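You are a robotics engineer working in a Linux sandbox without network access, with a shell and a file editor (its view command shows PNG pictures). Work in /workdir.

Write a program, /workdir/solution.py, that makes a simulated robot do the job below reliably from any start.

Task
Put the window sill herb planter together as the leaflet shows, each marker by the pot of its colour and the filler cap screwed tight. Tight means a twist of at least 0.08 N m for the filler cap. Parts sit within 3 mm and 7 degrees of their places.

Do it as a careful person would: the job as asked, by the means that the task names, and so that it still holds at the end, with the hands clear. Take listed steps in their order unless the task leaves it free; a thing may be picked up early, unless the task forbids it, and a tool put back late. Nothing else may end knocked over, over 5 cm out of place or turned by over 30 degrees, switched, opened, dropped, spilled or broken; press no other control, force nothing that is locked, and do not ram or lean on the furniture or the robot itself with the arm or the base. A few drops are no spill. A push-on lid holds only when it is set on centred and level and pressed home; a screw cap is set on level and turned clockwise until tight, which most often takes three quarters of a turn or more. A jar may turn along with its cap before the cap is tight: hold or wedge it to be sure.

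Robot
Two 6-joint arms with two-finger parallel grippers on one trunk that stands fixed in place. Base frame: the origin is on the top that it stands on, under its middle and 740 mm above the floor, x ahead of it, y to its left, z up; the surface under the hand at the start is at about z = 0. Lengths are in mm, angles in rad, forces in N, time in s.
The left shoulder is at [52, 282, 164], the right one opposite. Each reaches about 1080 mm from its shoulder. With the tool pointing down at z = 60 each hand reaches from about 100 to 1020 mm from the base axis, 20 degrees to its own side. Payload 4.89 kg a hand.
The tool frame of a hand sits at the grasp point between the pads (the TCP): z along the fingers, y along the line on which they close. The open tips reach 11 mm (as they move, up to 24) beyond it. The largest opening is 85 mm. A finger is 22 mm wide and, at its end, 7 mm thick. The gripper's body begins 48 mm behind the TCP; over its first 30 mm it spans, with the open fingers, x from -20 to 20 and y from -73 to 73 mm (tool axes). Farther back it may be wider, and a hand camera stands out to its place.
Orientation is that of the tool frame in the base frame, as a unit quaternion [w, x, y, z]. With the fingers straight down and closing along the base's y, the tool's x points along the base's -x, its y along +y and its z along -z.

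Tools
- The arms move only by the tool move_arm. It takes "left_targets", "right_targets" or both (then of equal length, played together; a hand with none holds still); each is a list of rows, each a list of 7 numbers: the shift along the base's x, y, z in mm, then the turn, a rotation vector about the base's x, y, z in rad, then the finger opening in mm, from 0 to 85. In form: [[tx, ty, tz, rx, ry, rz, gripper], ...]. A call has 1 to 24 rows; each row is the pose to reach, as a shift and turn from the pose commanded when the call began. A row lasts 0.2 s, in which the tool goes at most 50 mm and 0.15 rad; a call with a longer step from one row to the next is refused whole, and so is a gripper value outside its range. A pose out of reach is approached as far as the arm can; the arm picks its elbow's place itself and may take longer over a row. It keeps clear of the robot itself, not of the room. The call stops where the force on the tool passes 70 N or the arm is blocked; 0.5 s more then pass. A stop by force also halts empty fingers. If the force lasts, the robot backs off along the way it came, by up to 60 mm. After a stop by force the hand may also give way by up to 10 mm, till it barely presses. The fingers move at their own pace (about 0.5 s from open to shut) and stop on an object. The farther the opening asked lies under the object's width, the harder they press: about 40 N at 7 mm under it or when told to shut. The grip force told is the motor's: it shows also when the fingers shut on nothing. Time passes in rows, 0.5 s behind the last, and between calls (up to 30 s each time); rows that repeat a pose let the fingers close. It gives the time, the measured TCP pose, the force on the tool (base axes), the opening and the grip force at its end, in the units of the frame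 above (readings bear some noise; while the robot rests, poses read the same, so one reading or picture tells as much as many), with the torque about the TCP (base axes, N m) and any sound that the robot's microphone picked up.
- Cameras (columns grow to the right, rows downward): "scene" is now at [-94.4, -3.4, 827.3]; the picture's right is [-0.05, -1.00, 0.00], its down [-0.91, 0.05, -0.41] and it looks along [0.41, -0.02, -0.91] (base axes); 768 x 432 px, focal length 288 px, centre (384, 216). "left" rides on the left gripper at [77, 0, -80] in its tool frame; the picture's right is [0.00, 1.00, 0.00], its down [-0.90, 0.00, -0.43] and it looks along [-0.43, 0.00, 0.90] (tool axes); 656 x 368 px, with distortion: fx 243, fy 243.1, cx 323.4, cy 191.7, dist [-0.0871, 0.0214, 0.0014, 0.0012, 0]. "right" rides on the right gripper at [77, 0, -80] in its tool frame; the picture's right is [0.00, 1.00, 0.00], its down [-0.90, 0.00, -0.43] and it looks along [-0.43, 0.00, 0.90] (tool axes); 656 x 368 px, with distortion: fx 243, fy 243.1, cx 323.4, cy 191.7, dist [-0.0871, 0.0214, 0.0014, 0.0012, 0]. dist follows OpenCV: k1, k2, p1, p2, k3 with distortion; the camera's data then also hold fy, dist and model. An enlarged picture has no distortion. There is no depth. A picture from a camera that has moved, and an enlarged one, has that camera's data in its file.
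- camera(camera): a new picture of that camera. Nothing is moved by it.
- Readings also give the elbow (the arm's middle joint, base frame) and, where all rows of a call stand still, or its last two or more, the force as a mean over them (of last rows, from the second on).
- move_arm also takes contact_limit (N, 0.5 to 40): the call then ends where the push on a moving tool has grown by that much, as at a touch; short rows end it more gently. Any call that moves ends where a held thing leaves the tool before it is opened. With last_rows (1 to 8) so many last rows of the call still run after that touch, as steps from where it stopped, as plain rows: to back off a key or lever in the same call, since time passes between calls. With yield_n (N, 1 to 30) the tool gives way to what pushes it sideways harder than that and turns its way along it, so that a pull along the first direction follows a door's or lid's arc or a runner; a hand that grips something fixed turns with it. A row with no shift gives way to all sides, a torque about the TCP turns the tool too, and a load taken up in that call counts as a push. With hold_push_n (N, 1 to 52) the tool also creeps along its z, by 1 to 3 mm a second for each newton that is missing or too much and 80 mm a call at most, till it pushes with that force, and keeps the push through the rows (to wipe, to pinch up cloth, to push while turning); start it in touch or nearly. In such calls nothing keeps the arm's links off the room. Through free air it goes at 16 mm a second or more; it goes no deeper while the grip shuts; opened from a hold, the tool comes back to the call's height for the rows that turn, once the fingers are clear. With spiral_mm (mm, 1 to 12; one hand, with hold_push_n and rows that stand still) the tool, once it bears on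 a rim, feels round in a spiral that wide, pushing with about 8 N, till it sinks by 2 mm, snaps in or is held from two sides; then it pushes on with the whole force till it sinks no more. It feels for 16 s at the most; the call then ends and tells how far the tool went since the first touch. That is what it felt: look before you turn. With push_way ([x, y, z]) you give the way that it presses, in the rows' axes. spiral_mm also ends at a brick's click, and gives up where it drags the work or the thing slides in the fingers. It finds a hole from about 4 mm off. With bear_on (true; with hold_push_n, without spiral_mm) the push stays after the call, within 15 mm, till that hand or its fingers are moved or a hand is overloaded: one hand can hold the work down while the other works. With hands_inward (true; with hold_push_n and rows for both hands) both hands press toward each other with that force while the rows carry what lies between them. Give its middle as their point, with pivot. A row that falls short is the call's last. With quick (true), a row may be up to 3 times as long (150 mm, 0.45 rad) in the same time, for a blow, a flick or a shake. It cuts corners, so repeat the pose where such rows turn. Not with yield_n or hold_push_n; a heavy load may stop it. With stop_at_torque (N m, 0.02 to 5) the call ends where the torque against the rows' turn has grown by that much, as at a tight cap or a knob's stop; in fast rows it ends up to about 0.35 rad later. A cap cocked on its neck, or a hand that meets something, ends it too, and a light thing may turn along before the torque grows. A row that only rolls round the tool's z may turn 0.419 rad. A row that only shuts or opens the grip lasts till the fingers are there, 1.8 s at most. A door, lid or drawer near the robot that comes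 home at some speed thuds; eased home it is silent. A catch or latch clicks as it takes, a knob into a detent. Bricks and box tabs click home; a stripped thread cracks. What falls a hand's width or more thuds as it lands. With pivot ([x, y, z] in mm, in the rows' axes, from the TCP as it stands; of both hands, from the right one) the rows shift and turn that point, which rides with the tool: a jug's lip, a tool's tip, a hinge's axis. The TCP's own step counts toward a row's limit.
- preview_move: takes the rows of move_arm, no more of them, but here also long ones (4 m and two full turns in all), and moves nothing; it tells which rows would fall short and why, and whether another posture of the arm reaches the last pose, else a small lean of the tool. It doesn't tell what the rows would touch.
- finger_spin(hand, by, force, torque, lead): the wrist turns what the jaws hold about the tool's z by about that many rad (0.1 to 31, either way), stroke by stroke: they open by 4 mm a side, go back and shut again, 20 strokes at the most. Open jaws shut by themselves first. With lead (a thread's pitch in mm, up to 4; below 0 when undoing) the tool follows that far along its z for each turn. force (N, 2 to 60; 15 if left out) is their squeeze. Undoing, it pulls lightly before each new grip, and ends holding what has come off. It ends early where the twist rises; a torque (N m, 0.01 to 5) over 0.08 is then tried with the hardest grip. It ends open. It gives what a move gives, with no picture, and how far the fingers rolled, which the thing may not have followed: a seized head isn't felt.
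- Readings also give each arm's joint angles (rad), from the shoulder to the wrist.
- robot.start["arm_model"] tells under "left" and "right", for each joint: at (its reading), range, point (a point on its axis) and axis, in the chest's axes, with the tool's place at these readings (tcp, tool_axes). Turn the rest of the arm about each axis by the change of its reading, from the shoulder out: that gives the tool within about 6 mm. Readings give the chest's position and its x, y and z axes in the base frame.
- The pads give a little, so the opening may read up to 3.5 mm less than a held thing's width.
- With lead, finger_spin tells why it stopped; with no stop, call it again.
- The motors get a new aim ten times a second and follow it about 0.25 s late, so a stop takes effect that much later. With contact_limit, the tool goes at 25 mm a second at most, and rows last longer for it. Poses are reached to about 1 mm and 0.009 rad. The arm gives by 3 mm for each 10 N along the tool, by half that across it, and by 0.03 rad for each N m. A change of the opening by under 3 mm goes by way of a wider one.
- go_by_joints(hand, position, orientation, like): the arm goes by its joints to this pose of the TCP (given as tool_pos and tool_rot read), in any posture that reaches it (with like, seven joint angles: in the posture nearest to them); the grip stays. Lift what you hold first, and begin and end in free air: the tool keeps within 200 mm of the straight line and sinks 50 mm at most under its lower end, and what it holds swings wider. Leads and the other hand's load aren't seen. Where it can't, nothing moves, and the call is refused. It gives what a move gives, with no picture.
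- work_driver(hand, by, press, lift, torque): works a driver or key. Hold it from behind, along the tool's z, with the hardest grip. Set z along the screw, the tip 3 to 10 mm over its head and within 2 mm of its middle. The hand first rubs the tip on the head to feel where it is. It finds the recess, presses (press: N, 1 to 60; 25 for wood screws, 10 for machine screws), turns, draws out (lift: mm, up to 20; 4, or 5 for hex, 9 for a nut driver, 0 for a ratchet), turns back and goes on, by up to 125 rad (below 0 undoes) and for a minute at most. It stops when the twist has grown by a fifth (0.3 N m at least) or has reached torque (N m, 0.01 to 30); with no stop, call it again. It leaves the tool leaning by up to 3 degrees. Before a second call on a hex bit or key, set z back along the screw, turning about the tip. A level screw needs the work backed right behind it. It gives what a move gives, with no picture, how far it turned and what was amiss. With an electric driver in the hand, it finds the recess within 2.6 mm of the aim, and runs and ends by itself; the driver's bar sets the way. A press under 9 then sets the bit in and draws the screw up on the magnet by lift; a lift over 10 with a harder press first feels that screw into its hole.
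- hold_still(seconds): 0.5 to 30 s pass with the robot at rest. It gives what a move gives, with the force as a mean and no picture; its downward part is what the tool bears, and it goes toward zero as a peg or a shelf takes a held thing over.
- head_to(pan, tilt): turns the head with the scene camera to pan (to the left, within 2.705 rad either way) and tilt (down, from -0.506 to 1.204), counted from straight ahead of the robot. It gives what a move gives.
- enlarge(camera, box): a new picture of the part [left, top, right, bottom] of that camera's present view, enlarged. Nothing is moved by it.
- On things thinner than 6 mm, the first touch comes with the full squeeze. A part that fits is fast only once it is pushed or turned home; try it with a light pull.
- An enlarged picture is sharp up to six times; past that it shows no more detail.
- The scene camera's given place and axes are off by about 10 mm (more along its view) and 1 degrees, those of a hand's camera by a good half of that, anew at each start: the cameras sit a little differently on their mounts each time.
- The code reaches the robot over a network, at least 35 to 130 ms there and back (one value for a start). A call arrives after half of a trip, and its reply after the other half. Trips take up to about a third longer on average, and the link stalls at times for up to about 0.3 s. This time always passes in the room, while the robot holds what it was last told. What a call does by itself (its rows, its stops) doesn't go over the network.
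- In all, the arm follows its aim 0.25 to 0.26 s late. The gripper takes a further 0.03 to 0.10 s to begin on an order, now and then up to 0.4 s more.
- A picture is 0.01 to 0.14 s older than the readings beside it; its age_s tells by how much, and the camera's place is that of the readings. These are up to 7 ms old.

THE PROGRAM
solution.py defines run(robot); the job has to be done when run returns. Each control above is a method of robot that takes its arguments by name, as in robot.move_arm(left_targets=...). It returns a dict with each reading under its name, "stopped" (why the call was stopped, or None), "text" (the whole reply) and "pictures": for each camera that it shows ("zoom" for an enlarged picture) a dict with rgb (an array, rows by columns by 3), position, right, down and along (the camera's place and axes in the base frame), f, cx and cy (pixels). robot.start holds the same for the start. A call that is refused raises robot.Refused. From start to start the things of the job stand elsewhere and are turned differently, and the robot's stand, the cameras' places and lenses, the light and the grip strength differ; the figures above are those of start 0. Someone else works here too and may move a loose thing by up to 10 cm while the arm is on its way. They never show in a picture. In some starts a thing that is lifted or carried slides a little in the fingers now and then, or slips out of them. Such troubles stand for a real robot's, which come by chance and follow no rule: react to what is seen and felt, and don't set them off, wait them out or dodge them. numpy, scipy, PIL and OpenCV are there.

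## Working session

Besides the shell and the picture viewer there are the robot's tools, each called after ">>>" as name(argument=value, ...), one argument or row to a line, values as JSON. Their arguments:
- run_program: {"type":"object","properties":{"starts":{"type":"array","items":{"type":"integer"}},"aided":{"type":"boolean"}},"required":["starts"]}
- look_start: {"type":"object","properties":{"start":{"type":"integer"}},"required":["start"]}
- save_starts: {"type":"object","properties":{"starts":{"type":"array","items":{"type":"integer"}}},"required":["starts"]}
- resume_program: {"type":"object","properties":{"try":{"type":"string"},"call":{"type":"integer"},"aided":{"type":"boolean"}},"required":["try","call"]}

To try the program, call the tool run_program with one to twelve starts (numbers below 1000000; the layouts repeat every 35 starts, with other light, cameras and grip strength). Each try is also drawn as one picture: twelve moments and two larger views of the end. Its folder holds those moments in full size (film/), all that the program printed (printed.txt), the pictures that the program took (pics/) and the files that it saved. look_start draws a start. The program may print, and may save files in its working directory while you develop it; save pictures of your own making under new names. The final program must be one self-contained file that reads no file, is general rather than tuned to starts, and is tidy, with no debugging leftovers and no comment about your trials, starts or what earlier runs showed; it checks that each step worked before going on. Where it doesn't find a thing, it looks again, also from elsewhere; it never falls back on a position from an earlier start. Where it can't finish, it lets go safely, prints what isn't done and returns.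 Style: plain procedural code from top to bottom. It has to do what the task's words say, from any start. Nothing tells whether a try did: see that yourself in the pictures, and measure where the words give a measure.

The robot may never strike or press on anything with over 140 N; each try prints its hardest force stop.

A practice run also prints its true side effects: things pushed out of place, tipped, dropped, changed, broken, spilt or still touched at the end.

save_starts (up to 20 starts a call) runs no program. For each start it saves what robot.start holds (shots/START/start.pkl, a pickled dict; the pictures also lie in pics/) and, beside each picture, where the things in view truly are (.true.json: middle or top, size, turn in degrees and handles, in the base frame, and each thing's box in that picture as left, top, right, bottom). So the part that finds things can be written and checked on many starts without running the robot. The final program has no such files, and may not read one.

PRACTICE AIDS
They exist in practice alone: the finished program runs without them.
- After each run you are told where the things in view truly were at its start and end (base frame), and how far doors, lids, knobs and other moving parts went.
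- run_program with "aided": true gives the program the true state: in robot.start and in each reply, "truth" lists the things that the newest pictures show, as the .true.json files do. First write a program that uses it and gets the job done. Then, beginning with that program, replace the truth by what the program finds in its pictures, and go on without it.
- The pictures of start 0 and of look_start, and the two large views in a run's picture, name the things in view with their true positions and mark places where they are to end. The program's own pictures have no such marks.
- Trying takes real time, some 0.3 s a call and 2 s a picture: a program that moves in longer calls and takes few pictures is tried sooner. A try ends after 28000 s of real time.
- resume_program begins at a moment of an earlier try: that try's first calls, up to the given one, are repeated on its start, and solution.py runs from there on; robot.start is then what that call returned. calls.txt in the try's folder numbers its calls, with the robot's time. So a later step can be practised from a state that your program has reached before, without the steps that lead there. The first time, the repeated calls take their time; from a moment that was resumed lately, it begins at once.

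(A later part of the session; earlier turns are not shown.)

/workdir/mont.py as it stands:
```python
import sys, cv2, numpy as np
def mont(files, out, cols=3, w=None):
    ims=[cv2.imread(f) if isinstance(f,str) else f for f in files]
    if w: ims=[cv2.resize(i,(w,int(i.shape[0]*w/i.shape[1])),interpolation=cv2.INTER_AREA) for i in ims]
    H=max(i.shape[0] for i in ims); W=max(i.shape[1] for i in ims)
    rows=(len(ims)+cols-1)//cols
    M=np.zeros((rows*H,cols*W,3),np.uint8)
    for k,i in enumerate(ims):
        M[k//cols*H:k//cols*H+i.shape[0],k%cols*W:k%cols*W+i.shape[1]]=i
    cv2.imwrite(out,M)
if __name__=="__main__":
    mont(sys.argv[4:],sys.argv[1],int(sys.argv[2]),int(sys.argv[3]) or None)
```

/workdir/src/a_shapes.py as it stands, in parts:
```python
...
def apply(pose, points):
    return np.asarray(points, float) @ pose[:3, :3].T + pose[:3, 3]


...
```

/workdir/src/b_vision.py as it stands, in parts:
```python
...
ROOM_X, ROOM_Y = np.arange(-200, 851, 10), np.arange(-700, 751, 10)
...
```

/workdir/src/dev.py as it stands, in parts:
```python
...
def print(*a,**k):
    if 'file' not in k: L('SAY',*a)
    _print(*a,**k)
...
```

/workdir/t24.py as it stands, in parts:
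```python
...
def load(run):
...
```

```bash
cd /workdir && sed -n 331,620p src/d_job.py; cat src/dev.py; cat mkfault.py
```

```text
# ---------------------------------------------------------------- putting in

def measure_hold(hand, part):
    """Measures how the part sits in the fingers, where it may have slid down or tipped."""
    shot = shoot(hand, np.vstack([skin(part), skin(part) - [0, 0, 20]]))
    pivot = pose_at(*apply(part["pose"], part["spot"]), heading(tool(hand)))
    spread = [0.4, 0.3, 5, 0.01, 0.08, 0.01 * has_sides(part)]
    slips = [(-drop, 0, 0) for drop in (6, 12, 18, 24)] + [(-3, 0, tip) for tip in (-0.2, 0.2, -0.4, 0.4)]
    if part["kind"] == "lid":
        spread = [3, 1, 5, 0.05, 0.08, 0.05]
        slips += [(-2, sag, 0) for sag in (-0.12, 0.12, -0.24, 0.24, -0.36, 0.36)]
    pose, quality = best_fit(part, shot, spread, pivot, 7)
    if (pose @ inverse(part["pose"]) @ pivot)[2, 3] > pivot[2, 3] + 1.5:
        pose, quality = best_fit(part, shot, np.multiply(spread, [1, 1, 0.04, 1, 1, 1]), pivot, 7)
    for slip in slips if quality < 0.7 else ():
        frame = pivot @ twist([0, 0, *slip, 0])
        slid = dict(part, self=part, pose=frame @ inverse(pivot) @ part["pose"])
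        other, agreement = best_fit(slid, shot, spread, frame, 7)
        if agreement > quality + 0.05:
            pose, quality = other, agreement
    if quality > 0.35:
        attach(part, hand, inverse(tool(hand)) @ pose)


def aim_at_seat(hand, part):
    """Brings the held part over its place and measures both; gives the tool's pose with the part seated."""
    hold, base = HOLDS[part["kind"]], base_of(part)
    make_room_for(hand)
    turn = open_setting(hand, part, part["offset"])
    if turn is None:
        put_back(hand, part)
        raise Trouble(f"the {hand} hand does not reach the place of the {part['kind']}")
    goal = seat_pose(part) @ pose_at(yaw=turn) @ inverse(part["offset"])
    travel(hand, shifted(goal, *seat_pose(part)[:3, :3] @ hold.get("hover", (0, 0, hold["depth"] + 32))))
    measure_hold(hand, part)
    expect(hand, base)
    return seat_pose(part) @ pose_at(yaw=turn) @ inverse(part["offset"])


def put_in(hand, part):
    """Lowers the held part into its place, feeling for the opening if it meets the rim, and lets go."""
    depth = HOLDS[part["kind"]]["depth"]
    entered = depth - min(depth / 2, 6)
    for _ in range(3):
        goal = aim_at_seat(hand, part)
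        settle(hand, shifted(goal, z=depth + 25), part["offset"][:3, 3], within=1)
        if not feel_down(hand, 22, force=4):
            correct(hand, shifted(goal, z=depth + 3), part["offset"][:3, 3])
            feel_down(hand, depth + 8, force=4)
        if entered < tool(hand)[2, 3] - goal[2, 3] < depth + 4:
            feel_down(hand, depth + 8, force=9)
        if entered < tool(hand)[2, 3] - goal[2, 3] < depth + 4:
            follow(hand, [now.aim[hand]] * 3, hold_push_n=8, spiral_mm=4, push_way=[0, 0, -1])
        gap = tool(hand)[2, 3] - goal[2, 3]
        if gap <= entered:
            if gap > 2:
                feel_down(hand, gap + 3, force=7)
            return let_go(hand, part)
        rise(hand, 25)
    raise Trouble(f"the {part['kind']} does not go in")


def let_go(hand, part):
    width = opening_of(hand)
    attach(part, None)
    set_grip(hand, min(width + (22 if part["kind"] == "lid" else 9), 85))
    move(hand, between(hand, now.aim[hand], shifted(now.aim[hand], z=24), stride=8)
         + between(hand, shifted(now.aim[hand], z=24), shifted(now.aim[hand], z=70)))


def put_back(hand, part):
    travel(hand, shifted(part["home"], z=50))
    feel_down(hand, 55, force=5)
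    let_go(hand, part)


def bring_camera(first_choice, view):
    """Brings a hand to the pose; gives that hand, or None if neither reaches it."""
    for hand in (first_choice, OTHER[first_choice]):
        make_room_for(hand)
        now.grip[hand] = 85
        if open_route(hand, view):
            travel(hand, view)
            return hand
    return None


def sits_in_place(part):
    """Looks from up to three sides whether the part sits level and fully down in its place.

    If it does not, the part keeps the pose in which it was seen, or None."""
    kind, lid = part["kind"], part_of("lid")
    attach(part, None)
    if kind == "lid":
        rest = seat_pose(part) if part["pose"] is None else part["pose"]
        rest, spread = pose_at(*rest[:2, 3], LID_TOP, yaw_of(rest)), [5, 5, 5, 0.05, 0.05, 0.05]
    else:
        rest, spread = seat_pose(part), [0.4, 0.4, 5, 0.015, 0.015, 0.02 * has_sides(part)]
    seen = None
    for swing in (0, 0.6, -0.6):
        place(part, rest)
        view = hand_pose([*rest[:2, 3], 205 if kind == "lid" else 185], yaw_of(lid["pose"]) + np.pi / 2 + swing)
        hand = bring_camera(part["hand"], view @ pose_at(x=45))
        if hand is None:
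            continue
        if kind != "lid":
            expect(hand, lid)
            rest = part["pose"] = seat_pose(part)
        if look_at(hand, part, spread, rest @ pose_at(z=HOLDS[kind]["depth"]), reach=7):
            seen, off = part["pose"], inverse(rest) @ part["pose"]
            if off[2, 3] < (2.5 if kind in ("lid", "cap") else 4.5) and tilt_of(off) < (0.012 if kind == "lid" else 0.1):
                mark_seated(part)
                return True
    part["seated"] = False
    place(part, seen)
    return False


def mark_seated(part):
    part["seated"] = True
    if part["kind"] == "lid":
        part["pose"] = pose_at(*part["pose"][:2, 3], LID_TOP, yaw_of(part["pose"]))
        attach(part_of("trough"), part, pose_at(z=-LID_TOP))
    else:
        attach(part, part_of("lid"), part["seat"])


def locate(part):
    if part["pose"] is None:
        find_parts()
    if part["pose"] is None:
        raise Trouble(f"the {part['kind']} was not found")


def install(part):
    """Brings the part into its place, from wherever an earlier attempt has left it."""
    locate(base_of(part))
    if not in_hand(part):
        if part["pose"] is None and part["hand"] is not None and sits_in_place(part):
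            return
        locate(part)
        pick_up(part)
    put_in(part["hand"], part)
    if not sits_in_place(part):
        raise Trouble(f"the {part['kind']} does not sit in its place")


# ---------------------------------------------------------------- screwing the cap

HOLD_DOWN_SPOT = (-136, -22)
CAP_SPOT = (0, 0, 9)


def plan_screwing(cap):
    """Brings one hand over the lid's far end; gives it, its yaw and the yaw in which the other reaches the cap."""
    lid = part_of("lid")
    facing = yaw_of(lid["pose"]) + np.pi / 2
    plans = []
    for helper in HANDS:
        for helper_yaw in (facing - 0.8, facing + np.pi + 0.8):
            for yaw in (facing, facing + np.pi):
                over = hand_pose(apply(lid["pose"], [*HOLD_DOWN_SPOT, 60]), helper_yaw)
                grasp = grasp_pose(cap, CAP_SPOT, yaw, 0)
                crossed = SIDE[helper] * (grasp[1, 3] - over[1, 3])
                plans.append((strain(helper, over) + strain(OTHER[helper], grasp) + crossed / 10, helper, helper_yaw, yaw))
    for _, helper, helper_yaw, yaw in sorted(plans):
        now.grip[helper], now.grip[OTHER[helper]] = 0, 46
        make_room_for(helper)
        over = hand_pose(apply(lid["pose"], [*HOLD_DOWN_SPOT, 60]), helper_yaw)
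        if open_route(helper, shifted(over, z=-35)):
            travel(helper, over)
            if open_route(OTHER[helper], grasp_pose(cap, CAP_SPOT, yaw, 0)):
                return helper, helper_yaw, yaw
    raise Trouble("the hands do not reach the cap and the lid together")


def hold_lid_down(hand, yaw):
    lid = part_of("lid")
    expect(hand, lid)
    settle(hand, hand_pose(apply(lid["pose"], [*HOLD_DOWN_SPOT, fingertip(0) + 5]), yaw), within=1.5)
    if not feel_down(hand, 10, force=3, stride=2):
        raise Trouble("the lid was not felt")
    follow(hand, [now.aim[hand]] * 4, hold_push_n=12, bear_on=True)


def turn_cap(hand, cap, yaw):
    """Turns the cap until the twist says that it is tight; tells whether it came to that."""
    travel(hand, shifted(grasp_pose(cap, CAP_SPOT, yaw, 0), z=70))
    expect(hand, part_of("lid"))
    goal = grasp_pose(cap, CAP_SPOT, yaw, 0)
    settle(hand, shifted(goal, z=22), within=0.8)
    feel_down(hand, tool(hand)[2, 3] - goal[2, 3], force=5)
    correct(hand, goal)
    for _ in range(4):
        reply = note(now.robot.finger_spin(hand=hand, by=9, force=20, torque=0.15, lead=3))
        now.aim[hand] = tool(hand)
        if reply["stopped"]:
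            break
    set_grip(hand, 48)
    rise(hand, 70)
    return "torque" in (reply["stopped"] or "")


def screw_cap(cap):
    """One hand holds the lid down while the other turns the cap tight."""
    locate(part_of("lid"))
    helper, helper_yaw, yaw = plan_screwing(cap)
    hold_lid_down(helper, helper_yaw)
    now.busy.discard(helper)
    try:
        tight = turn_cap(OTHER[helper], cap, yaw)
    finally:
        now.busy.add(helper)
        rise(helper, 60)
    cap.update(hand=OTHER[helper], seat=pose_at(*NECK, 0))
    if not sits_in_place(cap) or not tight:
        raise Trouble("the cap did not come tight")


# ---------------------------------------------------------------- the job

def new_part(kind, seat=None, carrier=None, socket=None):
    seat, socket = (spot and pose_at(*spot) for spot in (seat, socket))
    part = dict(kind=kind, pose=None, seat=seat, socket=socket, seated=False, hand=None, carrier=carrier, offset=socket)
    now.parts.append(part)
    return part


def leaflet_steps():
    """Makes the list of parts and gives the steps in the leaflet's order."""
    lid = new_part("lid")
    new_part("trough")
    holder = new_part("holder")
    cap = new_part("cap", (*NECK, 6))
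    gauge = [new_part("tube", (*GAUGE, -53), holder, TUBE_SOCKET), new_part("stick", (*GAUGE, -48), holder, STICK_SOCKET)]
    markers = [new_part(herb + " marker", (HERB_X[herb], SLOT_Y, -18), holder, MARKER_SOCKETS[herb])
               for herb in ("chives", "sage", "basil")]
    pots = [new_part(herb + " pot", (HERB_X[herb], POT_Y, -35)) for herb in HERBS]
    cups = [new_part("cup", (x, POT_Y, -44)) for x in reversed(HERB_X.values())]
    return [(install, lid), (install, cap), (screw_cap, cap)] + [(install, part) for part in gauge + cups + pots + markers]


def attempt(step, part):
    """Tries a step several times; tells whether it worked."""
    for _ in range(6):
        try:
            step(part)
            return True
        except (Trouble, now.robot.Refused) as trouble:
            print(f"{part['kind']}: {trouble}")
    return False


def clear_hand(hand):
    """Puts back what the hand still holds and moves it out of the way."""
    part = held_by(hand)
    try:
        if part is not None:
            put_back(hand, part)
        park(hand)
    except (Trouble, now.robot.Refused) as trouble:
        print(f"The {hand} hand is not clear: {trouble}")


def run(robot):
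    now.robot, now.readings, now.parts = robot, dict(robot.start), []
    now.gain, now.calibrated, now.busy, now.found_empty = {}, set(), set(HANDS), []
    now.mount = {hand: np.eye(4) for hand in HANDS}
    now.aim = {hand: tool(hand) for hand in HANDS}
    now.grip = {hand: 85 for hand in HANDS}
    now.lens = {hand: dict(robot.start["pictures"][hand]) for hand in HANDS}
    for hand, lens in now.lens.items():
        lens["place"] = inverse(tool(hand)) @ camera_frame(lens)
    now.unknown = np.full((len(ROOM_X), len(ROOM_Y)), 280, np.float32)

    steps = leaflet_steps()
    while steps and attempt(*steps[0]):
        steps.pop(0)
    for hand in sorted(HANDS, key=lambda hand: hand not in now.busy):
        clear_hand(hand)
    for step, part in steps:
        print(f"Not done: {step.__name__.replace('_', ' ')}" + (f" the {part['kind']}" if step is install else ""))
    if not steps:
        print("The planter is put together.")


# ================= development wrapper (not part of the final program)
import pickle, time, traceback, copy
np.set_printoptions(suppress=True, linewidth=200, precision=1)
DEV = dict(log=open("dev.txt", "w"), fits=[], truth=[], n=0, shots=0)
NAME = {'trough':'planter trough','lid':'planter lid','holder':'parts holder','cap':'filler cap','tube':'gauge tube','stick':'float stick','cup':'wick cup'}
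def L(*a):
    print(f"[{DEV['n']} {now.readings.get('clock',0):.0f}s]", *a, file=DEV['log'], flush=True)
def true_of(part, pose):
    ts=[t for t in DEV['truth'] if t['name']==NAME.get(part['kind'],part['kind'])]
    if not ts or pose is None: return ''
    pts=skin(dict(kind=part['kind'],pose=pose)); c=(pts.min(0)+pts.max(0))/2
    t=min(ts,key=lambda t:np.linalg.norm(np.array(t['centre'])-c))
    y=f" dyaw {np.degrees(wrap(yaw_of(pose)-np.radians(t['yaw']))):.1f}" if has_sides(part) else ''
    return f"err {c[:2]-t['centre'][:2]} dfoot {pts[:,2].min()-t['foot_top_z'][0]:.1f}{y} tilt {np.degrees(tilt_of(pose)):.1f}/{t['tilt']} true {t['centre']}"
class Spy:
    def __init__(s, r): s.r=r; s.start=r.start; s.Refused=r.Refused
    def __getattr__(s, name):
        def call(**kw):
            try: rep=getattr(s.r,name)(**kw)
            except s.r.Refused as e:
                L('REFUSED',name,e); raise
            if name!='preview_move': DEV['n']+=1
            if rep.get('truth') and name in('enlarge','camera'): DEV['truth']=rep['truth']
            extra=[l[:230] for l in rep['text'].split('\n') if l and not l.startswith(('clock','left_','right_','chest','head','left joints','right joints','truth','zoom','picture'))]
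            opts={k:v for k,v in kw.items() if not k.endswith('targets')}
            if name=='preview_move':
                if 'every row' not in rep['text']: L('   preview',list(kw)[0][0],np.array(list(kw.values())[0][-1]),rep['text'][:200].replace('\n',' '))
            elif name!='enlarge':
                h='left' if 'left_targets' in kw or kw.get('hand')=='left' else 'right'
                if opts or extra or rep['stopped']:
                    L('   ',name,h[0],opts,np.array(rep[h+'_tool_pos']),'w',rep[h+'_width'],'F',rep[h+'_force'],[e for e in extra if 'changed by as much' not in e],'TOUCH' if 'changed by as much' in str(rep['stopped']) else '')
            return rep
        return call
def wrap_fn(name, before=None, after=None):
    f=globals()[name]
    def g(*a,**k):
        if before: before(*a,**k)
        r=f(*a,**k)
        if after: after(r,*a,**k)
        return r
    g.__name__=name; globals()[name]=g
def lite(parts): return [dict(kind=p['kind'],pose=p['pose'],seated=p['seated']) for p in parts]
def after_fit(r, *a, **k):
    DEV['q']=r[1]; DEV['pose']=r[0] if not DEV.get('qs') or r[1]>max(DEV['qs']) else DEV['pose']; DEV.setdefault('qs',[]).append(round(float(r[1]),2))
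def keep(tag, part, init):
    s=DEV['shot']; DEV['fits'].append(dict(tag=tag,kind=part['kind'],index=[p is part for p in now.parts].index(True),init=init,pose=part['pose'],shot=s['id'],parts=lite(now.parts),truth=DEV['truth'],qs=DEV['qs'],n=DEV['n'],spot=part.get('spot')))
def after_shot(r, hand, picture, *a):
    r['id']=len(DEV.setdefault('pics',[])); DEV['shot']=r
    DEV['pics'].append(dict({k:v for k,v in r.items() if k!='rgb'},png=cv2.imencode('.png',picture['rgb'])[1],truth=DEV['truth'],n=DEV['n']))
def pre(hand, part, *a, **k): DEV['init']=part['pose']; DEV['qs']=[]; DEV['off']=part['offset']
def after_look(r, hand, part, *a, **k):
    L('  look',hand[0],part['kind'],'OK' if r else 'FAIL',DEV['qs'],'moved',DEV['pose'][:3,3]-DEV['init'][:3,3],true_of(part,DEV['pose']),'#',DEV['shot']['id']); keep('look',part,DEV['init'])
def after_hold(r, hand, part):
    L('  hold',part['kind'],DEV['qs'],'w',opening_of(hand),'moved',part['pose'][:3,3]-DEV['init'][:3,3],true_of(part,part['pose']),'#',DEV['shot']['id']); keep('hold',part,DEV['init'])
wrap_fn('best_fit',after=after_fit); wrap_fn('new_shot',after=after_shot); wrap_fn('look_at',pre,after_look); wrap_fn('measure_hold',pre,after_hold)
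wrap_fn('pick_out',after=lambda r,p,s:L(' found',p['kind'],None if p['pose'] is None else true_of_all(p,s)))
def true_of_all(p,shots):
    t=DEV['truth']; DEV['truth']=[x for s in shots for x in DEV['pics'][s['id']]['truth']]; o=true_of(p,p['pose']) or p['pose'][:3,3]; DEV['truth']=t; return o
wrap_fn('fit_mount',after=lambda r,h,l,s:L(' mount',h,round(r,2),now.mount[h][:3,3],turn_between(np.eye(4),now.mount[h])*1000,'lid',l['pose'][:2,3],np.degrees(yaw_of(l['pose'])).round(2)))
wrap_fn('plan_grasp',after=lambda r,p:L(' plan',p['kind'],p['pose'][:3,3],r[0],r[1][0],'yaw',round(np.degrees(r[1][1])),'lean',r[1][2]))
wrap_fn('install',before=lambda p:L('INSTALL',p['kind'])); wrap_fn('screw_cap',before=lambda p:L('SCREW'))
wrap_fn('aim_at_seat',after=lambda r,h,p:L('  goal',r[:3,3],'yaw',round(np.degrees(heading(r)))))
wrap_fn('pick_up',after=lambda r,p:L('  gripped',opening_of(p['hand']),now.readings[p['hand']+'_gripper_force']))
_print=print
def print(*a,**k):
    if 'file' not in k: L('SAY',*a)
    _print(*a,**k)
core_run=run
def run(robot):
    t0=time.time(); now.readings={}
    try: core_run(Spy(robot))
    except Exception:
        L(traceback.format_exc()); _print(traceback.format_exc()[-600:])
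    L('real',round(time.time()-t0))
    pickle.dump(dict(fits=DEV['fits'],pics=DEV.get('pics'),gain=getattr(now,'gain',0),mount=getattr(now,'mount',0),unknown=now.unknown),open('dev.pkl','wb'))
"""python3 mkfault.py "{start: {kind: fault}}" -> x4.py ; faults: lift, carry, seat (drop), lidoff, selfoff, cock"""
import sys,pickle
F=eval(sys.argv[1]); ids={tuple(pickle.load(open(f'shots/{n}/start.pkl','rb'))['left_tool_pos']):F[n] for n in F}
open('x4.py','w').write(f'''
ALLF={ {tuple(float(v) for v in k):v for k,v in ids.items()} }
FAULT={{}}
def fault(kind,name):
    if not DEV.get('init_f'):
        DEV['init_f']=1; k=min(ALLF,key=lambda k:np.linalg.norm(np.array(k)-now.robot.start['left_tool_pos'])); FAULT.update(ALLF[k])
    if FAULT.get(kind)==name:
        del FAULT[kind]; L('SAY INJECT',kind,name); return True
def slip_out(hand):
    p=held_by(hand)
    for g in (min(opening_of(hand)+25,85),0):
        now.grip[hand]=g; note(now.robot.move_arm(**{{hand+'_targets':rows_for(hand,[now.aim[hand]]*2)}}))
    check_hold(hand)
_pu=pick_up
def pick_up(part):
    if fault(part['kind'],'selfoff'): place(part['carrier'] or part, shifted((part['carrier'] or part)['pose'],-50,35))
    _pu(part); hand=part['hand']
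    if fault(part['kind'],'lift'): rise(hand,45); slip_out(hand)
    if fault(part['kind'],'carry'):
        t=open_setting(hand,part,part['offset']); r=open_route(hand,shifted(seat_pose(part)@pose_at(yaw=t)@inverse(part['offset']),z=90)); move(hand,r[:int(len(r)*.5)]); slip_out(hand)
    if fault(part['kind'],'lidoff'): place(base_of(part),shifted(base_of(part)['pose'],-50,45))
_as=aim_at_seat
def aim_at_seat(hand,part):
    g=_as(hand,part)
    if fault(part['kind'],'seat'): slip_out(hand)
    if fault(part['kind'],'cock'): g=seat_pose(part)@twist([0,0,0,0.2,0,0])@inverse(seat_pose(part))@g
    if fault(part['kind'],'aside'): g=shifted(g,7,3)
    return g
''')
```

```bash
cd /workdir && ls runs | tail -12; cat lg.py an.py show.py; grep -n "SAY\|found" runs/022_start9/dev.txt | cut -c1-200 | tail -50
```

```text
020_start19
020_start35
020_start39
020_start40
021_start16
021_start3
021_start4
021_start8
022_start16
022_start2
022_start6
022_start9
"""python3 lg.py RUN [from_call [to_call]] : compact log"""
import sys,re
lo=int(sys.argv[2]) if len(sys.argv)>2 else 0; hi=int(sys.argv[3]) if len(sys.argv)>3 else 10**9
prev=0
for l in open(f'/workdir/runs/{sys.argv[1]}/dev.txt'):
    m=re.match(r'\[(\d+) ',l)
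    if m and not lo<=int(m.group(1))<=hi: continue
    if ' preview ' in l:
        prev+=1
        if prev>1: continue
    else:
        if prev>1: print('   ...',prev,'previews')
        prev=0
    if ' found ' in l and 'None' not in l:
        e=re.search(r'err \[\s*(\S+)\s+(\S+)\s*\]',l)
        if e and max(abs(float(e.group(1))),abs(float(e.group(2))))<4: continue
    l=l.replace('move_arm ','').replace("'contact_limit': ",'').replace(' [] ',' ').replace('dfoot','dz').replace('.0,',',').replace('.0]',']').replace("'the right tool went since the first touch:",'went').replace("'the left tool went since the first touch:",'went').replace("'hold_push_n': 8, 'spiral_mm': 4, 'push_way': [0, 0, -1]",'spiral')
    l=re.sub(r'\s+',' ',l).replace('[ ','[').replace(' ]',']')
    print(l[:190])
"""python3 an.py PREFIX : anomalies"""
import sys,re,glob,subprocess
import numpy as np
for d in sorted(glob.glob(f'/workdir/runs/{sys.argv[1]}*'),key=lambda s:int(s.split('start')[-1])):
    run=d.split('/')[-1]; print('==',run); cur=''; last=''
    for l in subprocess.run(['python3','/workdir/lg.py',run],capture_output=True,text=True).stdout.split('\n'):
        show=False
        if 'INSTALL' in l: cur=l.split('INSTALL')[1].strip()
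        if any(k in l for k in('SAY','spiral','REFUSED','Traceback','Error','FAIL','previews','thud','sound',' found ','left the')): show=True
        m=re.search(r'(look \w|hold) .*?\[([\d., ]*)\].*moved \[(.*?)\]',l)
        if m:
            q=max([float(x) for x in m.group(2).split(',') if x.strip()] or [1]); mv=np.array([float(x) for x in m.group(3).split()])
            e=re.search(r'err \[(.*?)\] dz (\S+)',l); ev=np.array([float(x) for x in e.group(1).split()]+[float(e.group(2))*.6]) if e else np.zeros(3)
            t=re.search(r'tilt (\S+)/(\d+)',l)
            if q<.62 or abs(mv).max()>(3 if 'hold' in l else 4.5) or abs(ev).max()>2.2 or (t and (float(t.group(1))>3 or int(t.group(2))>3)): show=True
        if 'put together' in l: show=False
        if show:
            l=re.sub(r' F \[.*?\]','',l); l=re.sub(r", 'stopped in row.*",'',l)
            key=l.split('] ',1)[-1]
            if key!=last: print(f'{cur[:8]:8}',l[:170])
            last=key
"""python3 show.py RUN id id ... : overlays of logged fits"""
from off import *
def load(run):
    d=pickle.load(open(f'/workdir/runs/{run}/dev.pkl','rb')); now.gain=d['gain']; now.mount=d['mount']; now.calibrated=set(HANDS); now.unknown=d['unknown']; return d
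def shot_of(d,i):
    s=dict(d['pics'][i]); s['rgb']=cv2.imdecode(s['png'],1).astype(np.float32)*now.gain[s['hand']]; return s
def setup(d,f):
    now.parts=[dict(p,carrier=None) for p in f['parts']]; return now.parts[f['index']], shot_of(d,f['shot'])
if __name__=='__main__':
    ims=[]
    for a in sys.argv[1:]:
        if '_' in a: d=load(a); continue
        fs=[f for f in d['fits'] if f['shot']==int(a)]
        if fs:
            part,s=setup(d,fs[0]); part['pose']=part['pose'] if part['pose'] is not None else fs[0]['init']; im=draw(s,[part])
        else: im=np.ascontiguousarray(np.clip(shot_of(d,int(a))['rgb']*1.15,0,255).astype(np.uint8)[...,::-1])
        cv2.putText(im,a,(4,16),0,.6,(255,255,255),2); ims.append(im)
    mont(ims,'/workdir/v/m.png',min(3,len(ims)),520)
105:[186 354s]  found holder err [-2.9 -1.3] dfoot -0.0 dyaw -0.4 tilt 0.0/0 true [450.0, -336.0, 14.0]
106:[186 354s]  found stick err [ -5.6 -71.9] dfoot -2.0 tilt 0.0/37 true [491.0, -291.0, 52.0]
107:[186 354s]  found basil pot err [-0.4 -3.2] dfoot -0.0 tilt 0.0/0 true [395.0, 289.0, 51.0]
108:[186 354s]  found sage pot err [-1.3 -1.4] dfoot -0.0 tilt 0.0/0 true [324.0, 179.0, 51.0]
109:[186 354s]  found chives pot err [-1.3  0.1] dfoot -0.0 tilt 0.0/0 true [322.0, 318.0, 54.0]
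110:[186 354s]  found cup err [-1.   0.1] dfoot -0.0 tilt 0.0/0 true [431.0, 372.0, 30.0]
111:[186 354s]  found cup err [-3.  1.] dfoot -0.0 tilt 0.0/0 true [149.0, 138.0, 30.0]
112:[186 354s]  found cup err [-1.9 -0.6] dfoot -0.0 tilt 0.0/0 true [155.0, 249.0, 30.0]
115:[189 374s] SAY stick: the stick is no longer where it was seen
123:[213 412s]  found lid err [-1.2 -1.3] dfoot -0.0 dyaw -0.1 tilt 0.0/0 true [385.0, -23.0, 72.0]
124:[213 412s]  found holder err [-3.2 -1.2] dfoot -0.0 dyaw -0.5 tilt 0.0/0 true [450.0, -336.0, 14.0]
125:[213 412s]  found stick err [13.5  6.9] dfoot 18.0 tilt 88.9/37 true [491.0, -291.0, 52.0]
126:[213 412s]  found basil pot err [-0.7 -3. ] dfoot -0.0 tilt 0.0/0 true [395.0, 289.0, 51.0]
127:[213 412s]  found sage pot err [-1.1 -2. ] dfoot -0.0 tilt 0.0/0 true [324.0, 179.0, 51.0]
128:[213 412s]  found chives pot err [-1.5  0.3] dfoot -0.0 tilt 0.0/0 true [322.0, 318.0, 54.0]
129:[213 412s]  found cup err [-2.8 -0.5] dfoot -0.0 tilt 0.0/0 true [149.0, 138.0, 30.0]
130:[213 412s]  found cup err [-1.2  0.2] dfoot -0.0 tilt 0.0/0 true [431.0, 372.0, 30.0]
131:[213 412s]  found cup err [-1.6  0.2] dfoot -0.0 tilt 0.0/0 true [155.0, 249.0, 30.0]
140:[216 435s] SAY stick: the stick is no longer where it was seen
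148:[240 473s]  found lid err [-1.1 -1.4] dfoot -0.0 dyaw -0.1 tilt 0.0/0 true [385.0, -23.0, 72.0]
149:[240 473s]  found holder err [-3.2 -1.4] dfoot -0.0 dyaw -0.4 tilt 0.0/0 true [450.0, -336.0, 14.0]
150:[240 473s]  found stick err [ -5.9 -72. ] dfoot -2.0 tilt 0.0/37 true [491.0, -291.0, 52.0]
151:[240 473s]  found basil pot err [-0.6 -3.1] dfoot -0.0 tilt 0.0/0 true [395.0, 289.0, 51.0]
152:[240 473s]  found sage pot err [-0.8 -1.5] dfoot -0.0 tilt 0.0/0 true [324.0, 179.0, 51.0]
153:[240 473s]  found chives pot err [-1.   0.3] dfoot -0.0 tilt 0.0/0 true [322.0, 318.0, 54.0]
154:[240 473s]  found cup err [-1.1  0.2] dfoot -0.0 tilt 0.0/0 true [431.0, 372.0, 30.0]
155:[240 473s]  found cup err [-2.6 -0.9] dfoot -0.0 tilt 0.0/0 true [149.0, 138.0, 30.0]
156:[240 473s]  found cup err [-1.9 -0.8] dfoot -0.0 tilt 0.0/0 true [155.0, 249.0, 30.0]
159:[243 493s] SAY stick: the stick is no longer where it was seen
167:[267 531s]  found lid err [-1.1 -1.6] dfoot -0.0 dyaw -0.1 tilt 0.0/0 true [385.0, -23.0, 72.0]
168:[267 531s]  found holder err [-3.2 -1.3] dfoot -0.0 dyaw -0.4 tilt 0.0/0 true [450.0, -336.0, 14.0]
169:[267 531s]  found stick err [0.2 3. ] dfoot 18.0 tilt 88.9/37 true [491.0, -291.0, 52.0]
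170:[267 531s]  found basil pot err [-0.6 -3.4] dfoot -0.0 tilt 0.0/0 true [395.0, 289.0, 51.0]
171:[267 531s]  found sage pot err [-0.9 -2.5] dfoot -0.0 tilt 0.0/0 true [324.0, 179.0, 51.0]
172:[267 531s]  found chives pot err [-1.2  0.3] dfoot -0.0 tilt 0.0/0 true [322.0, 318.0, 54.0]
173:[267 531s]  found cup err [-1.2  0.5] dfoot -0.0 tilt 0.0/0 true [431.0, 372.0, 30.0]
174:[267 531s]  found cup err [-2.4 -1. ] dfoot -0.0 tilt 0.0/0 true [149.0, 138.0, 30.0]
175:[267 531s]  found cup err [-1.9 -1.2] dfoot -0.0 tilt 0.0/0 true [155.0, 249.0, 30.0]
178:[269 551s] SAY stick: the right hand was stopped: stopped in row 12 (right hand): the arm was blocked (hand on something outside); the commanded pose is now the measured one
182:[270 555s] SAY stick: the right hand was stopped: stopped in row 8 (right hand): the arm was blocked (hand on something outside); the commanded pose is now the measured one
185:[272 560s] SAY Not done: install the stick
186:[272 560s] SAY Not done: install the cup
187:[272 560s] SAY Not done: install the cup
188:[272 560s] SAY Not done: install the cup
189:[272 560s] SAY Not done: install the basil pot
190:[272 560s] SAY Not done: install the sage pot
191:[272 560s] SAY Not done: install the chives pot
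192:[272 560s] SAY Not done: install the chives marker
193:[272 560s] SAY Not done: install the sage marker
194:[272 560s] SAY Not done: install the basil marker
```

```bash
cd /workdir && sed -n 176,184p runs/022_start9/dev.txt | cut -c1-260; ls runs/022_start9 runs/022_start9/film; tail -8 runs/022_start9/calls.txt | cut -c1-400
```

```text
[268 547s]  plan stick [ 446.2 -305.4   32.6] right (0, 0, 87) yaw 180 lean -0.8
[269 547s]     move_arm r {} [ 532.9 -272.4  153.6] w 30.0 F [-0.3, -1.0, -1.0] ['the right wrist leant on something, up to 71 N', 'hardest press of base, trunk or arm so far: 69 N', 'stops so far: 1', 'stopped in row 12 (right hand): the arm was blocked (hand
[269 551s] SAY stick: the right hand was stopped: stopped in row 12 (right hand): the arm was blocked (hand on something outside); the commanded pose is now the measured one
[269 551s] INSTALL stick
[269 551s]  plan stick [ 446.2 -305.4   32.6] right (0, 0, 87) yaw 180 lean -0.8
[270 551s]     move_arm r {} [ 531.2 -268.5  151.5] w 30.0 F [0.6, -0.7, -0.4] ['the right wrist leant on something, up to 68 N', 'hardest press of base, trunk or arm so far: 69 N', 'stops so far: 2', 'stopped in row 8 (right hand): the arm was blocked (hand o
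[270 555s] SAY stick: the right hand was stopped: stopped in row 8 (right hand): the arm was blocked (hand on something outside); the commanded pose is now the measured one
[271 555s]     move_arm r {} [ 351.2 -469.   340.8] w 30.0 F [0.4, 0.5, 0.9] ['hardest press of base, trunk or arm so far: 69 N', 'stops so far: 2'] 
[272 559s]     move_arm l {} [349.8 470.3 338.8] w 0.0 F [0.6, 0.6, -0.4] ['hardest press of base, trunk or arm so far: 69 N', 'stops so far: 2'] 
runs/022_start9:
calls.txt
dev.pkl
dev.txt
film
film.png
pics
printed.txt
solution.py

runs/022_start9/film:
00_0s.png
01_25s.png
02_50s.png
03_76s.png
04_98s.png
05_125s.png
06_160s.png
07_199s.png
08_297s.png
09_372s.png
10_461s.png
11_560s.png
409 551.7 s preview_move
410 551.9 s preview_move
411 552.0 s preview_move
412 555.3 s move_arm
413 555.4 s preview_move
414 558.9 s move_arm
415 559.0 s preview_move
416 560.0 s move_arm
```

View /workdir/runs/022_start9/film.png

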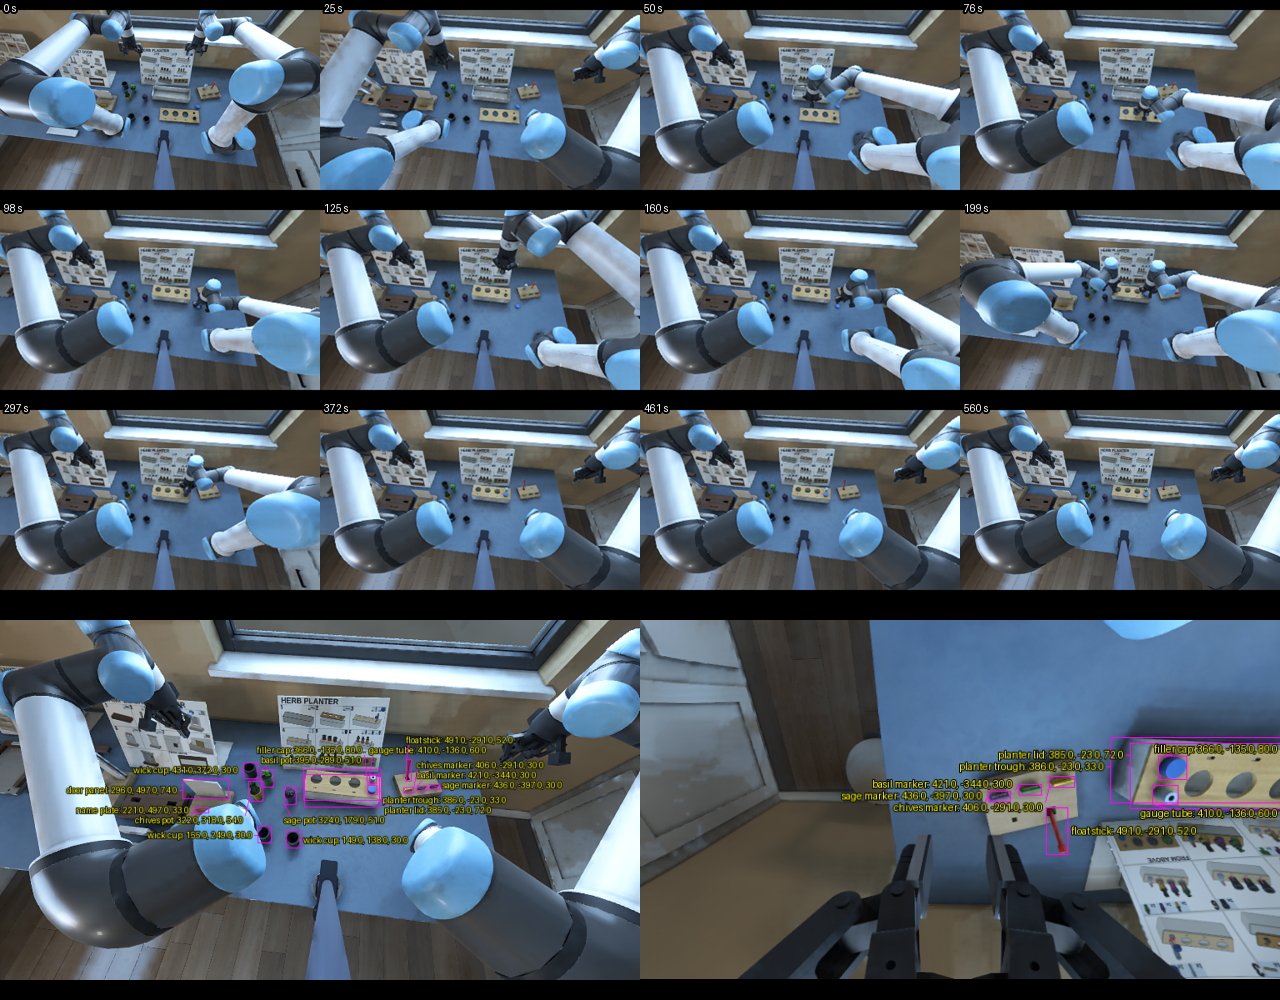

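```bash
cd /workdir && cat off.py | head -30; cat > t27.py <<'E'
from off import *
import glob
for r in sorted(glob.glob('runs/020_*')+glob.glob('runs/017_*')+glob.glob('runs/018_*')):
    try: d=pickle.load(open(r+'/dev.pkl','rb'))
    except Exception as e: continue
    w=np.array([apply(s['tool'],[0,0,-242]) for s in d['pics']])
    u=d['unknown']; 
    edge=[ROOM_X[np.argmax((u[:,j]>=200)&(ROOM_X>300))] for j in np.searchsorted(ROOM_Y,[-400,-300,-200,0,200,300,400])]
    print(r, 'max wrist', w[w[:,0].argmax()].round(), 'edge',edge)
E
python3 t27.py; python3 - <<'E'
import json,glob,numpy as np
for n in range(20):
    t={}
    for f in glob.glob(f'/workdir/shots/{n}/pics/*.true.json'):
        j=json.load(open(f)); j=j if isinstance(j,list) else j.get('things',j)
        for x in j: t[(x['name'],tuple(x['centre']))]=x
    c=[(round(k[1][0]),round(k[1][1]),k[0]) for k in t if any(w in k[0] for w in('pot','cup','cap','lid','trough','holder','marker','stick','tube'))]
    print(n,sorted(c)[-2:])
E
```

```text
import sys,pickle,json,time
exec(open('/workdir/src/a_shapes.py').read()+open('/workdir/src/b_vision.py').read())
np.set_printoptions(suppress=True,linewidth=200,precision=2)
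from mont import mont
def reset():
    now.gain={}; now.mount={h:np.eye(4) for h in HANDS}; now.calibrated=set(); now.parts=[]
def old_shots(run,width=None):
    out=[]
    for s in pickle.load(open(f'/workdir/runs/{run}/shots.pkl','rb')):
        if s['hand']=='scene': continue
        T=pose_at(*s['pose'][0]); T[:3,:3]=s['pose'][1]
        sh=new_shot(s['hand'],s['pic'],T,width or 0); sh['tag']=s['tag']; sh['truth']=s.get('truth'); out.append(sh)
    return out
def start_truth(n):
    d={}
    for c in('scene','left','right'):
        j=json.load(open(f'/workdir/shots/{n}/pics/000_{c}.true.json')); j=j if isinstance(j,list) else j['things']
        for t in j: d[(t['name'],tuple(t['centre']))]=t
    return list(d.values())
NAME={'trough':'planter trough','lid':'planter lid','holder':'parts holder','cap':'filler cap','tube':'gauge tube','stick':'float stick','cup':'wick cup'}
def err(kind,pose,truth):
    ts=[t for t in truth if t['name']==NAME.get(kind,kind)]
    if not ts: return 'no truth'
    t=min(ts,key=lambda t:np.hypot(*(np.array(t['centre'][:2])-pose[:2,3])))
    return np.r_[pose[:2,3]-t['centre'][:2], np.degrees(wrap(yaw_of(pose)-np.radians(t['yaw']))) if kind in('lid','trough','holder') or 'marker' in kind else 0].round(1)
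def draw(shot,parts,scale=1,span=2.5):
    im=np.ascontiguousarray(np.clip(shot['rgb']*1.15,0,255).astype(np.uint8)[...,::-1])
    fv=free_view(shot); im[cv2.morphologyEx(fv,cv2.MORPH_GRADIENT,np.ones((2,2)))>0]=(0,120,120)
    im=cv2.resize(im,None,fx=scale,fy=scale,interpolation=cv2.INTER_CUBIC)
    for p in parts:
runs/017_start0 max wrist [524. 322. 397.] edge [np.int64(640), np.int64(630), np.int64(650), np.int64(490), np.int64(550), np.int64(710), np.int64(730)]
runs/017_start1 max wrist [ 428. -100.  363.] edge [np.int64(580), np.int64(580), np.int64(580), np.int64(470), np.int64(530), np.int64(620), np.int64(590)]
runs/017_start3 max wrist [517. 460. 378.] edge [np.int64(640), np.int64(630), np.int64(630), np.int64(490), np.int64(500), np.int64(560), np.int64(630)]
runs/017_start5 max wrist [476. 138. 422.] edge [np.int64(630), np.int64(630), np.int64(550), np.int64(530), np.int64(740), np.int64(720), np.int64(700)]
runs/017_start6 max wrist [518. 304. 379.] edge [np.int64(660), np.int64(630), np.int64(650), np.int64(530), np.int64(560), np.int64(740), np.int64(670)]
runs/017_start7 max wrist [595. 323. 391.] edge [np.int64(730), np.int64(670), np.int64(630), np.int64(520), np.int64(560), np.int64(740), np.int64(740)]
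runs/017_start8 max wrist [474. 296. 390.] edge [np.int64(630), np.int64(630), np.int64(550), np.int64(500), np.int64(580), np.int64(680), np.int64(640)]
runs/017_start9 max wrist [ 487. -363.  381.] edge [np.int64(700), np.int64(680), np.int64(680), np.int64(490), np.int64(530), np.int64(690), np.int64(680)]
runs/018_start10 max wrist [576. 284. 402.] edge [np.int64(670), np.int64(680), np.int64(570), np.int64(530), np.int64(740), np.int64(690), np.int64(690)]
runs/018_start11 max wrist [497. 258. 398.] edge [np.int64(690), np.int64(690), np.int64(570), np.int64(520), np.int64(740), np.int64(700), np.int64(730)]
runs/018_start12 max wrist [ 490. -319.  427.] edge [np.int64(740), np.int64(690), np.int64(660), np.int64(530), np.int64(550), np.int64(740), np.int64(740)]
runs/018_start13 max wrist [559. 362. 374.] edge [np.int64(640), np.int64(620), np.int64(570), np.int64(520), np.int64(740), np.int64(740), np.int64(740)]
runs/018_start14 max wrist [531. 352. 399.] edge [np.int64(630), np.int64(630), np.int64(570), np.int64(560), np.int64(740), np.int64(710), np.int64(660)]
runs/018_start15 max wrist [ 505. -249.  344.] edge [np.int64(700), np.int64(710), np.int64(570), np.int64(520), np.int64(740), np.int64(740), np.int64(740)]
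runs/018_start16 max wrist [420. 193. 343.] edge [np.int64(640), np.int64(630), np.int64(570), np.int64(530), np.int64(740), np.int64(690), np.int64(650)]
runs/018_start18 max wrist [466. 134. 378.] edge [np.int64(620), np.int64(540), np.int64(480), np.int64(480), np.int64(730), np.int64(630), np.int64(630)]
runs/020_start1 max wrist [433. -99. 363.] edge [np.int64(580), np.int64(580), np.int64(580), np.int64(470), np.int64(530), np.int64(620), np.int64(600)]
runs/020_start15 max wrist [529. 241. 409.] edge [np.int64(700), np.int64(710), np.int64(570), np.int64(520), np.int64(740), np.int64(740), np.int64(740)]
runs/020_start16 max wrist [401. 330. 621.] edge [np.int64(640), np.int64(630), np.int64(570), np.int64(540), np.int64(740), np.int64(690), np.int64(660)]
runs/020_start17 max wrist [570. 454. 334.] edge [np.int64(650), np.int64(680), np.int64(640), np.int64(530), np.int64(520), np.int64(570), np.int64(620)]
runs/020_start19 max wrist [521. 161. 410.] edge [np.int64(690), np.int64(550), np.int64(510), np.int64(510), np.int64(740), np.int64(680), np.int64(680)]
runs/020_start35 max wrist [525. 323. 376.] edge [np.int64(680), np.int64(690), np.int64(720), np.int64(490), np.int64(560), np.int64(740), np.int64(740)]
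runs/020_start39 max wrist [ 455. -277.  368.] edge [np.int64(650), np.int64(630), np.int64(560), np.int64(540), np.int64(740), np.int64(720), np.int64(660)]
runs/020_start40 max wrist [482. 185. 384.] edge [np.int64(690), np.int64(720), np.int64(570), np.int64(530), np.int64(740), np.int64(690), np.int64(700)]
0 [(473, -276, 'gauge tube'), (525, 325, 'basil pot')]
1 [(379, 200, 'sage pot'), (400, 306, 'chives pot')]
2 [(405, 202, 'sage pot'), (471, 287, 'wick cup')]
3 [(465, -309, 'float stick'), (517, 460, 'basil pot')]
4 [(449, 270, 'wick cup'), (454, -279, 'gauge tube')]
5 [(423, -14, 'planter trough'), (435, 423, 'wick cup')]
6 [(516, 445, 'wick cup'), (519, 303, 'sage pot')]
7 [(460, 423, 'wick cup'), (594, 322, 'chives pot')]
8 [(454, -306, 'gauge tube'), (474, 293, 'chives pot')]
9 [(469, -294, 'gauge tube'), (488, -362, 'float stick')]
10 [(488, 235, 'wick cup'), (577, 285, 'basil pot')]
11 [(492, 347, 'wick cup'), (494, 261, 'basil pot')]
12 [(480, -247, 'gauge tube'), (487, -317, 'float stick')]
13 [(552, 362, 'wick cup'), (553, 280, 'chives pot')]
14 [(472, 247, 'sage pot'), (524, 350, 'basil pot')]
15 [(448, 436, 'basil pot'), (528, 242, 'chives pot')]
16 [(460, 110, 'sage pot'), (530, 265, 'wick cup')]
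17 [(522, -240, 'gauge tube'), (569, 453, 'wick cup')]
18 [(424, 252, 'chives pot'), (465, 135, 'sage pot')]
19 [(481, 397, 'wick cup'), (522, 156, 'chives pot')]
```

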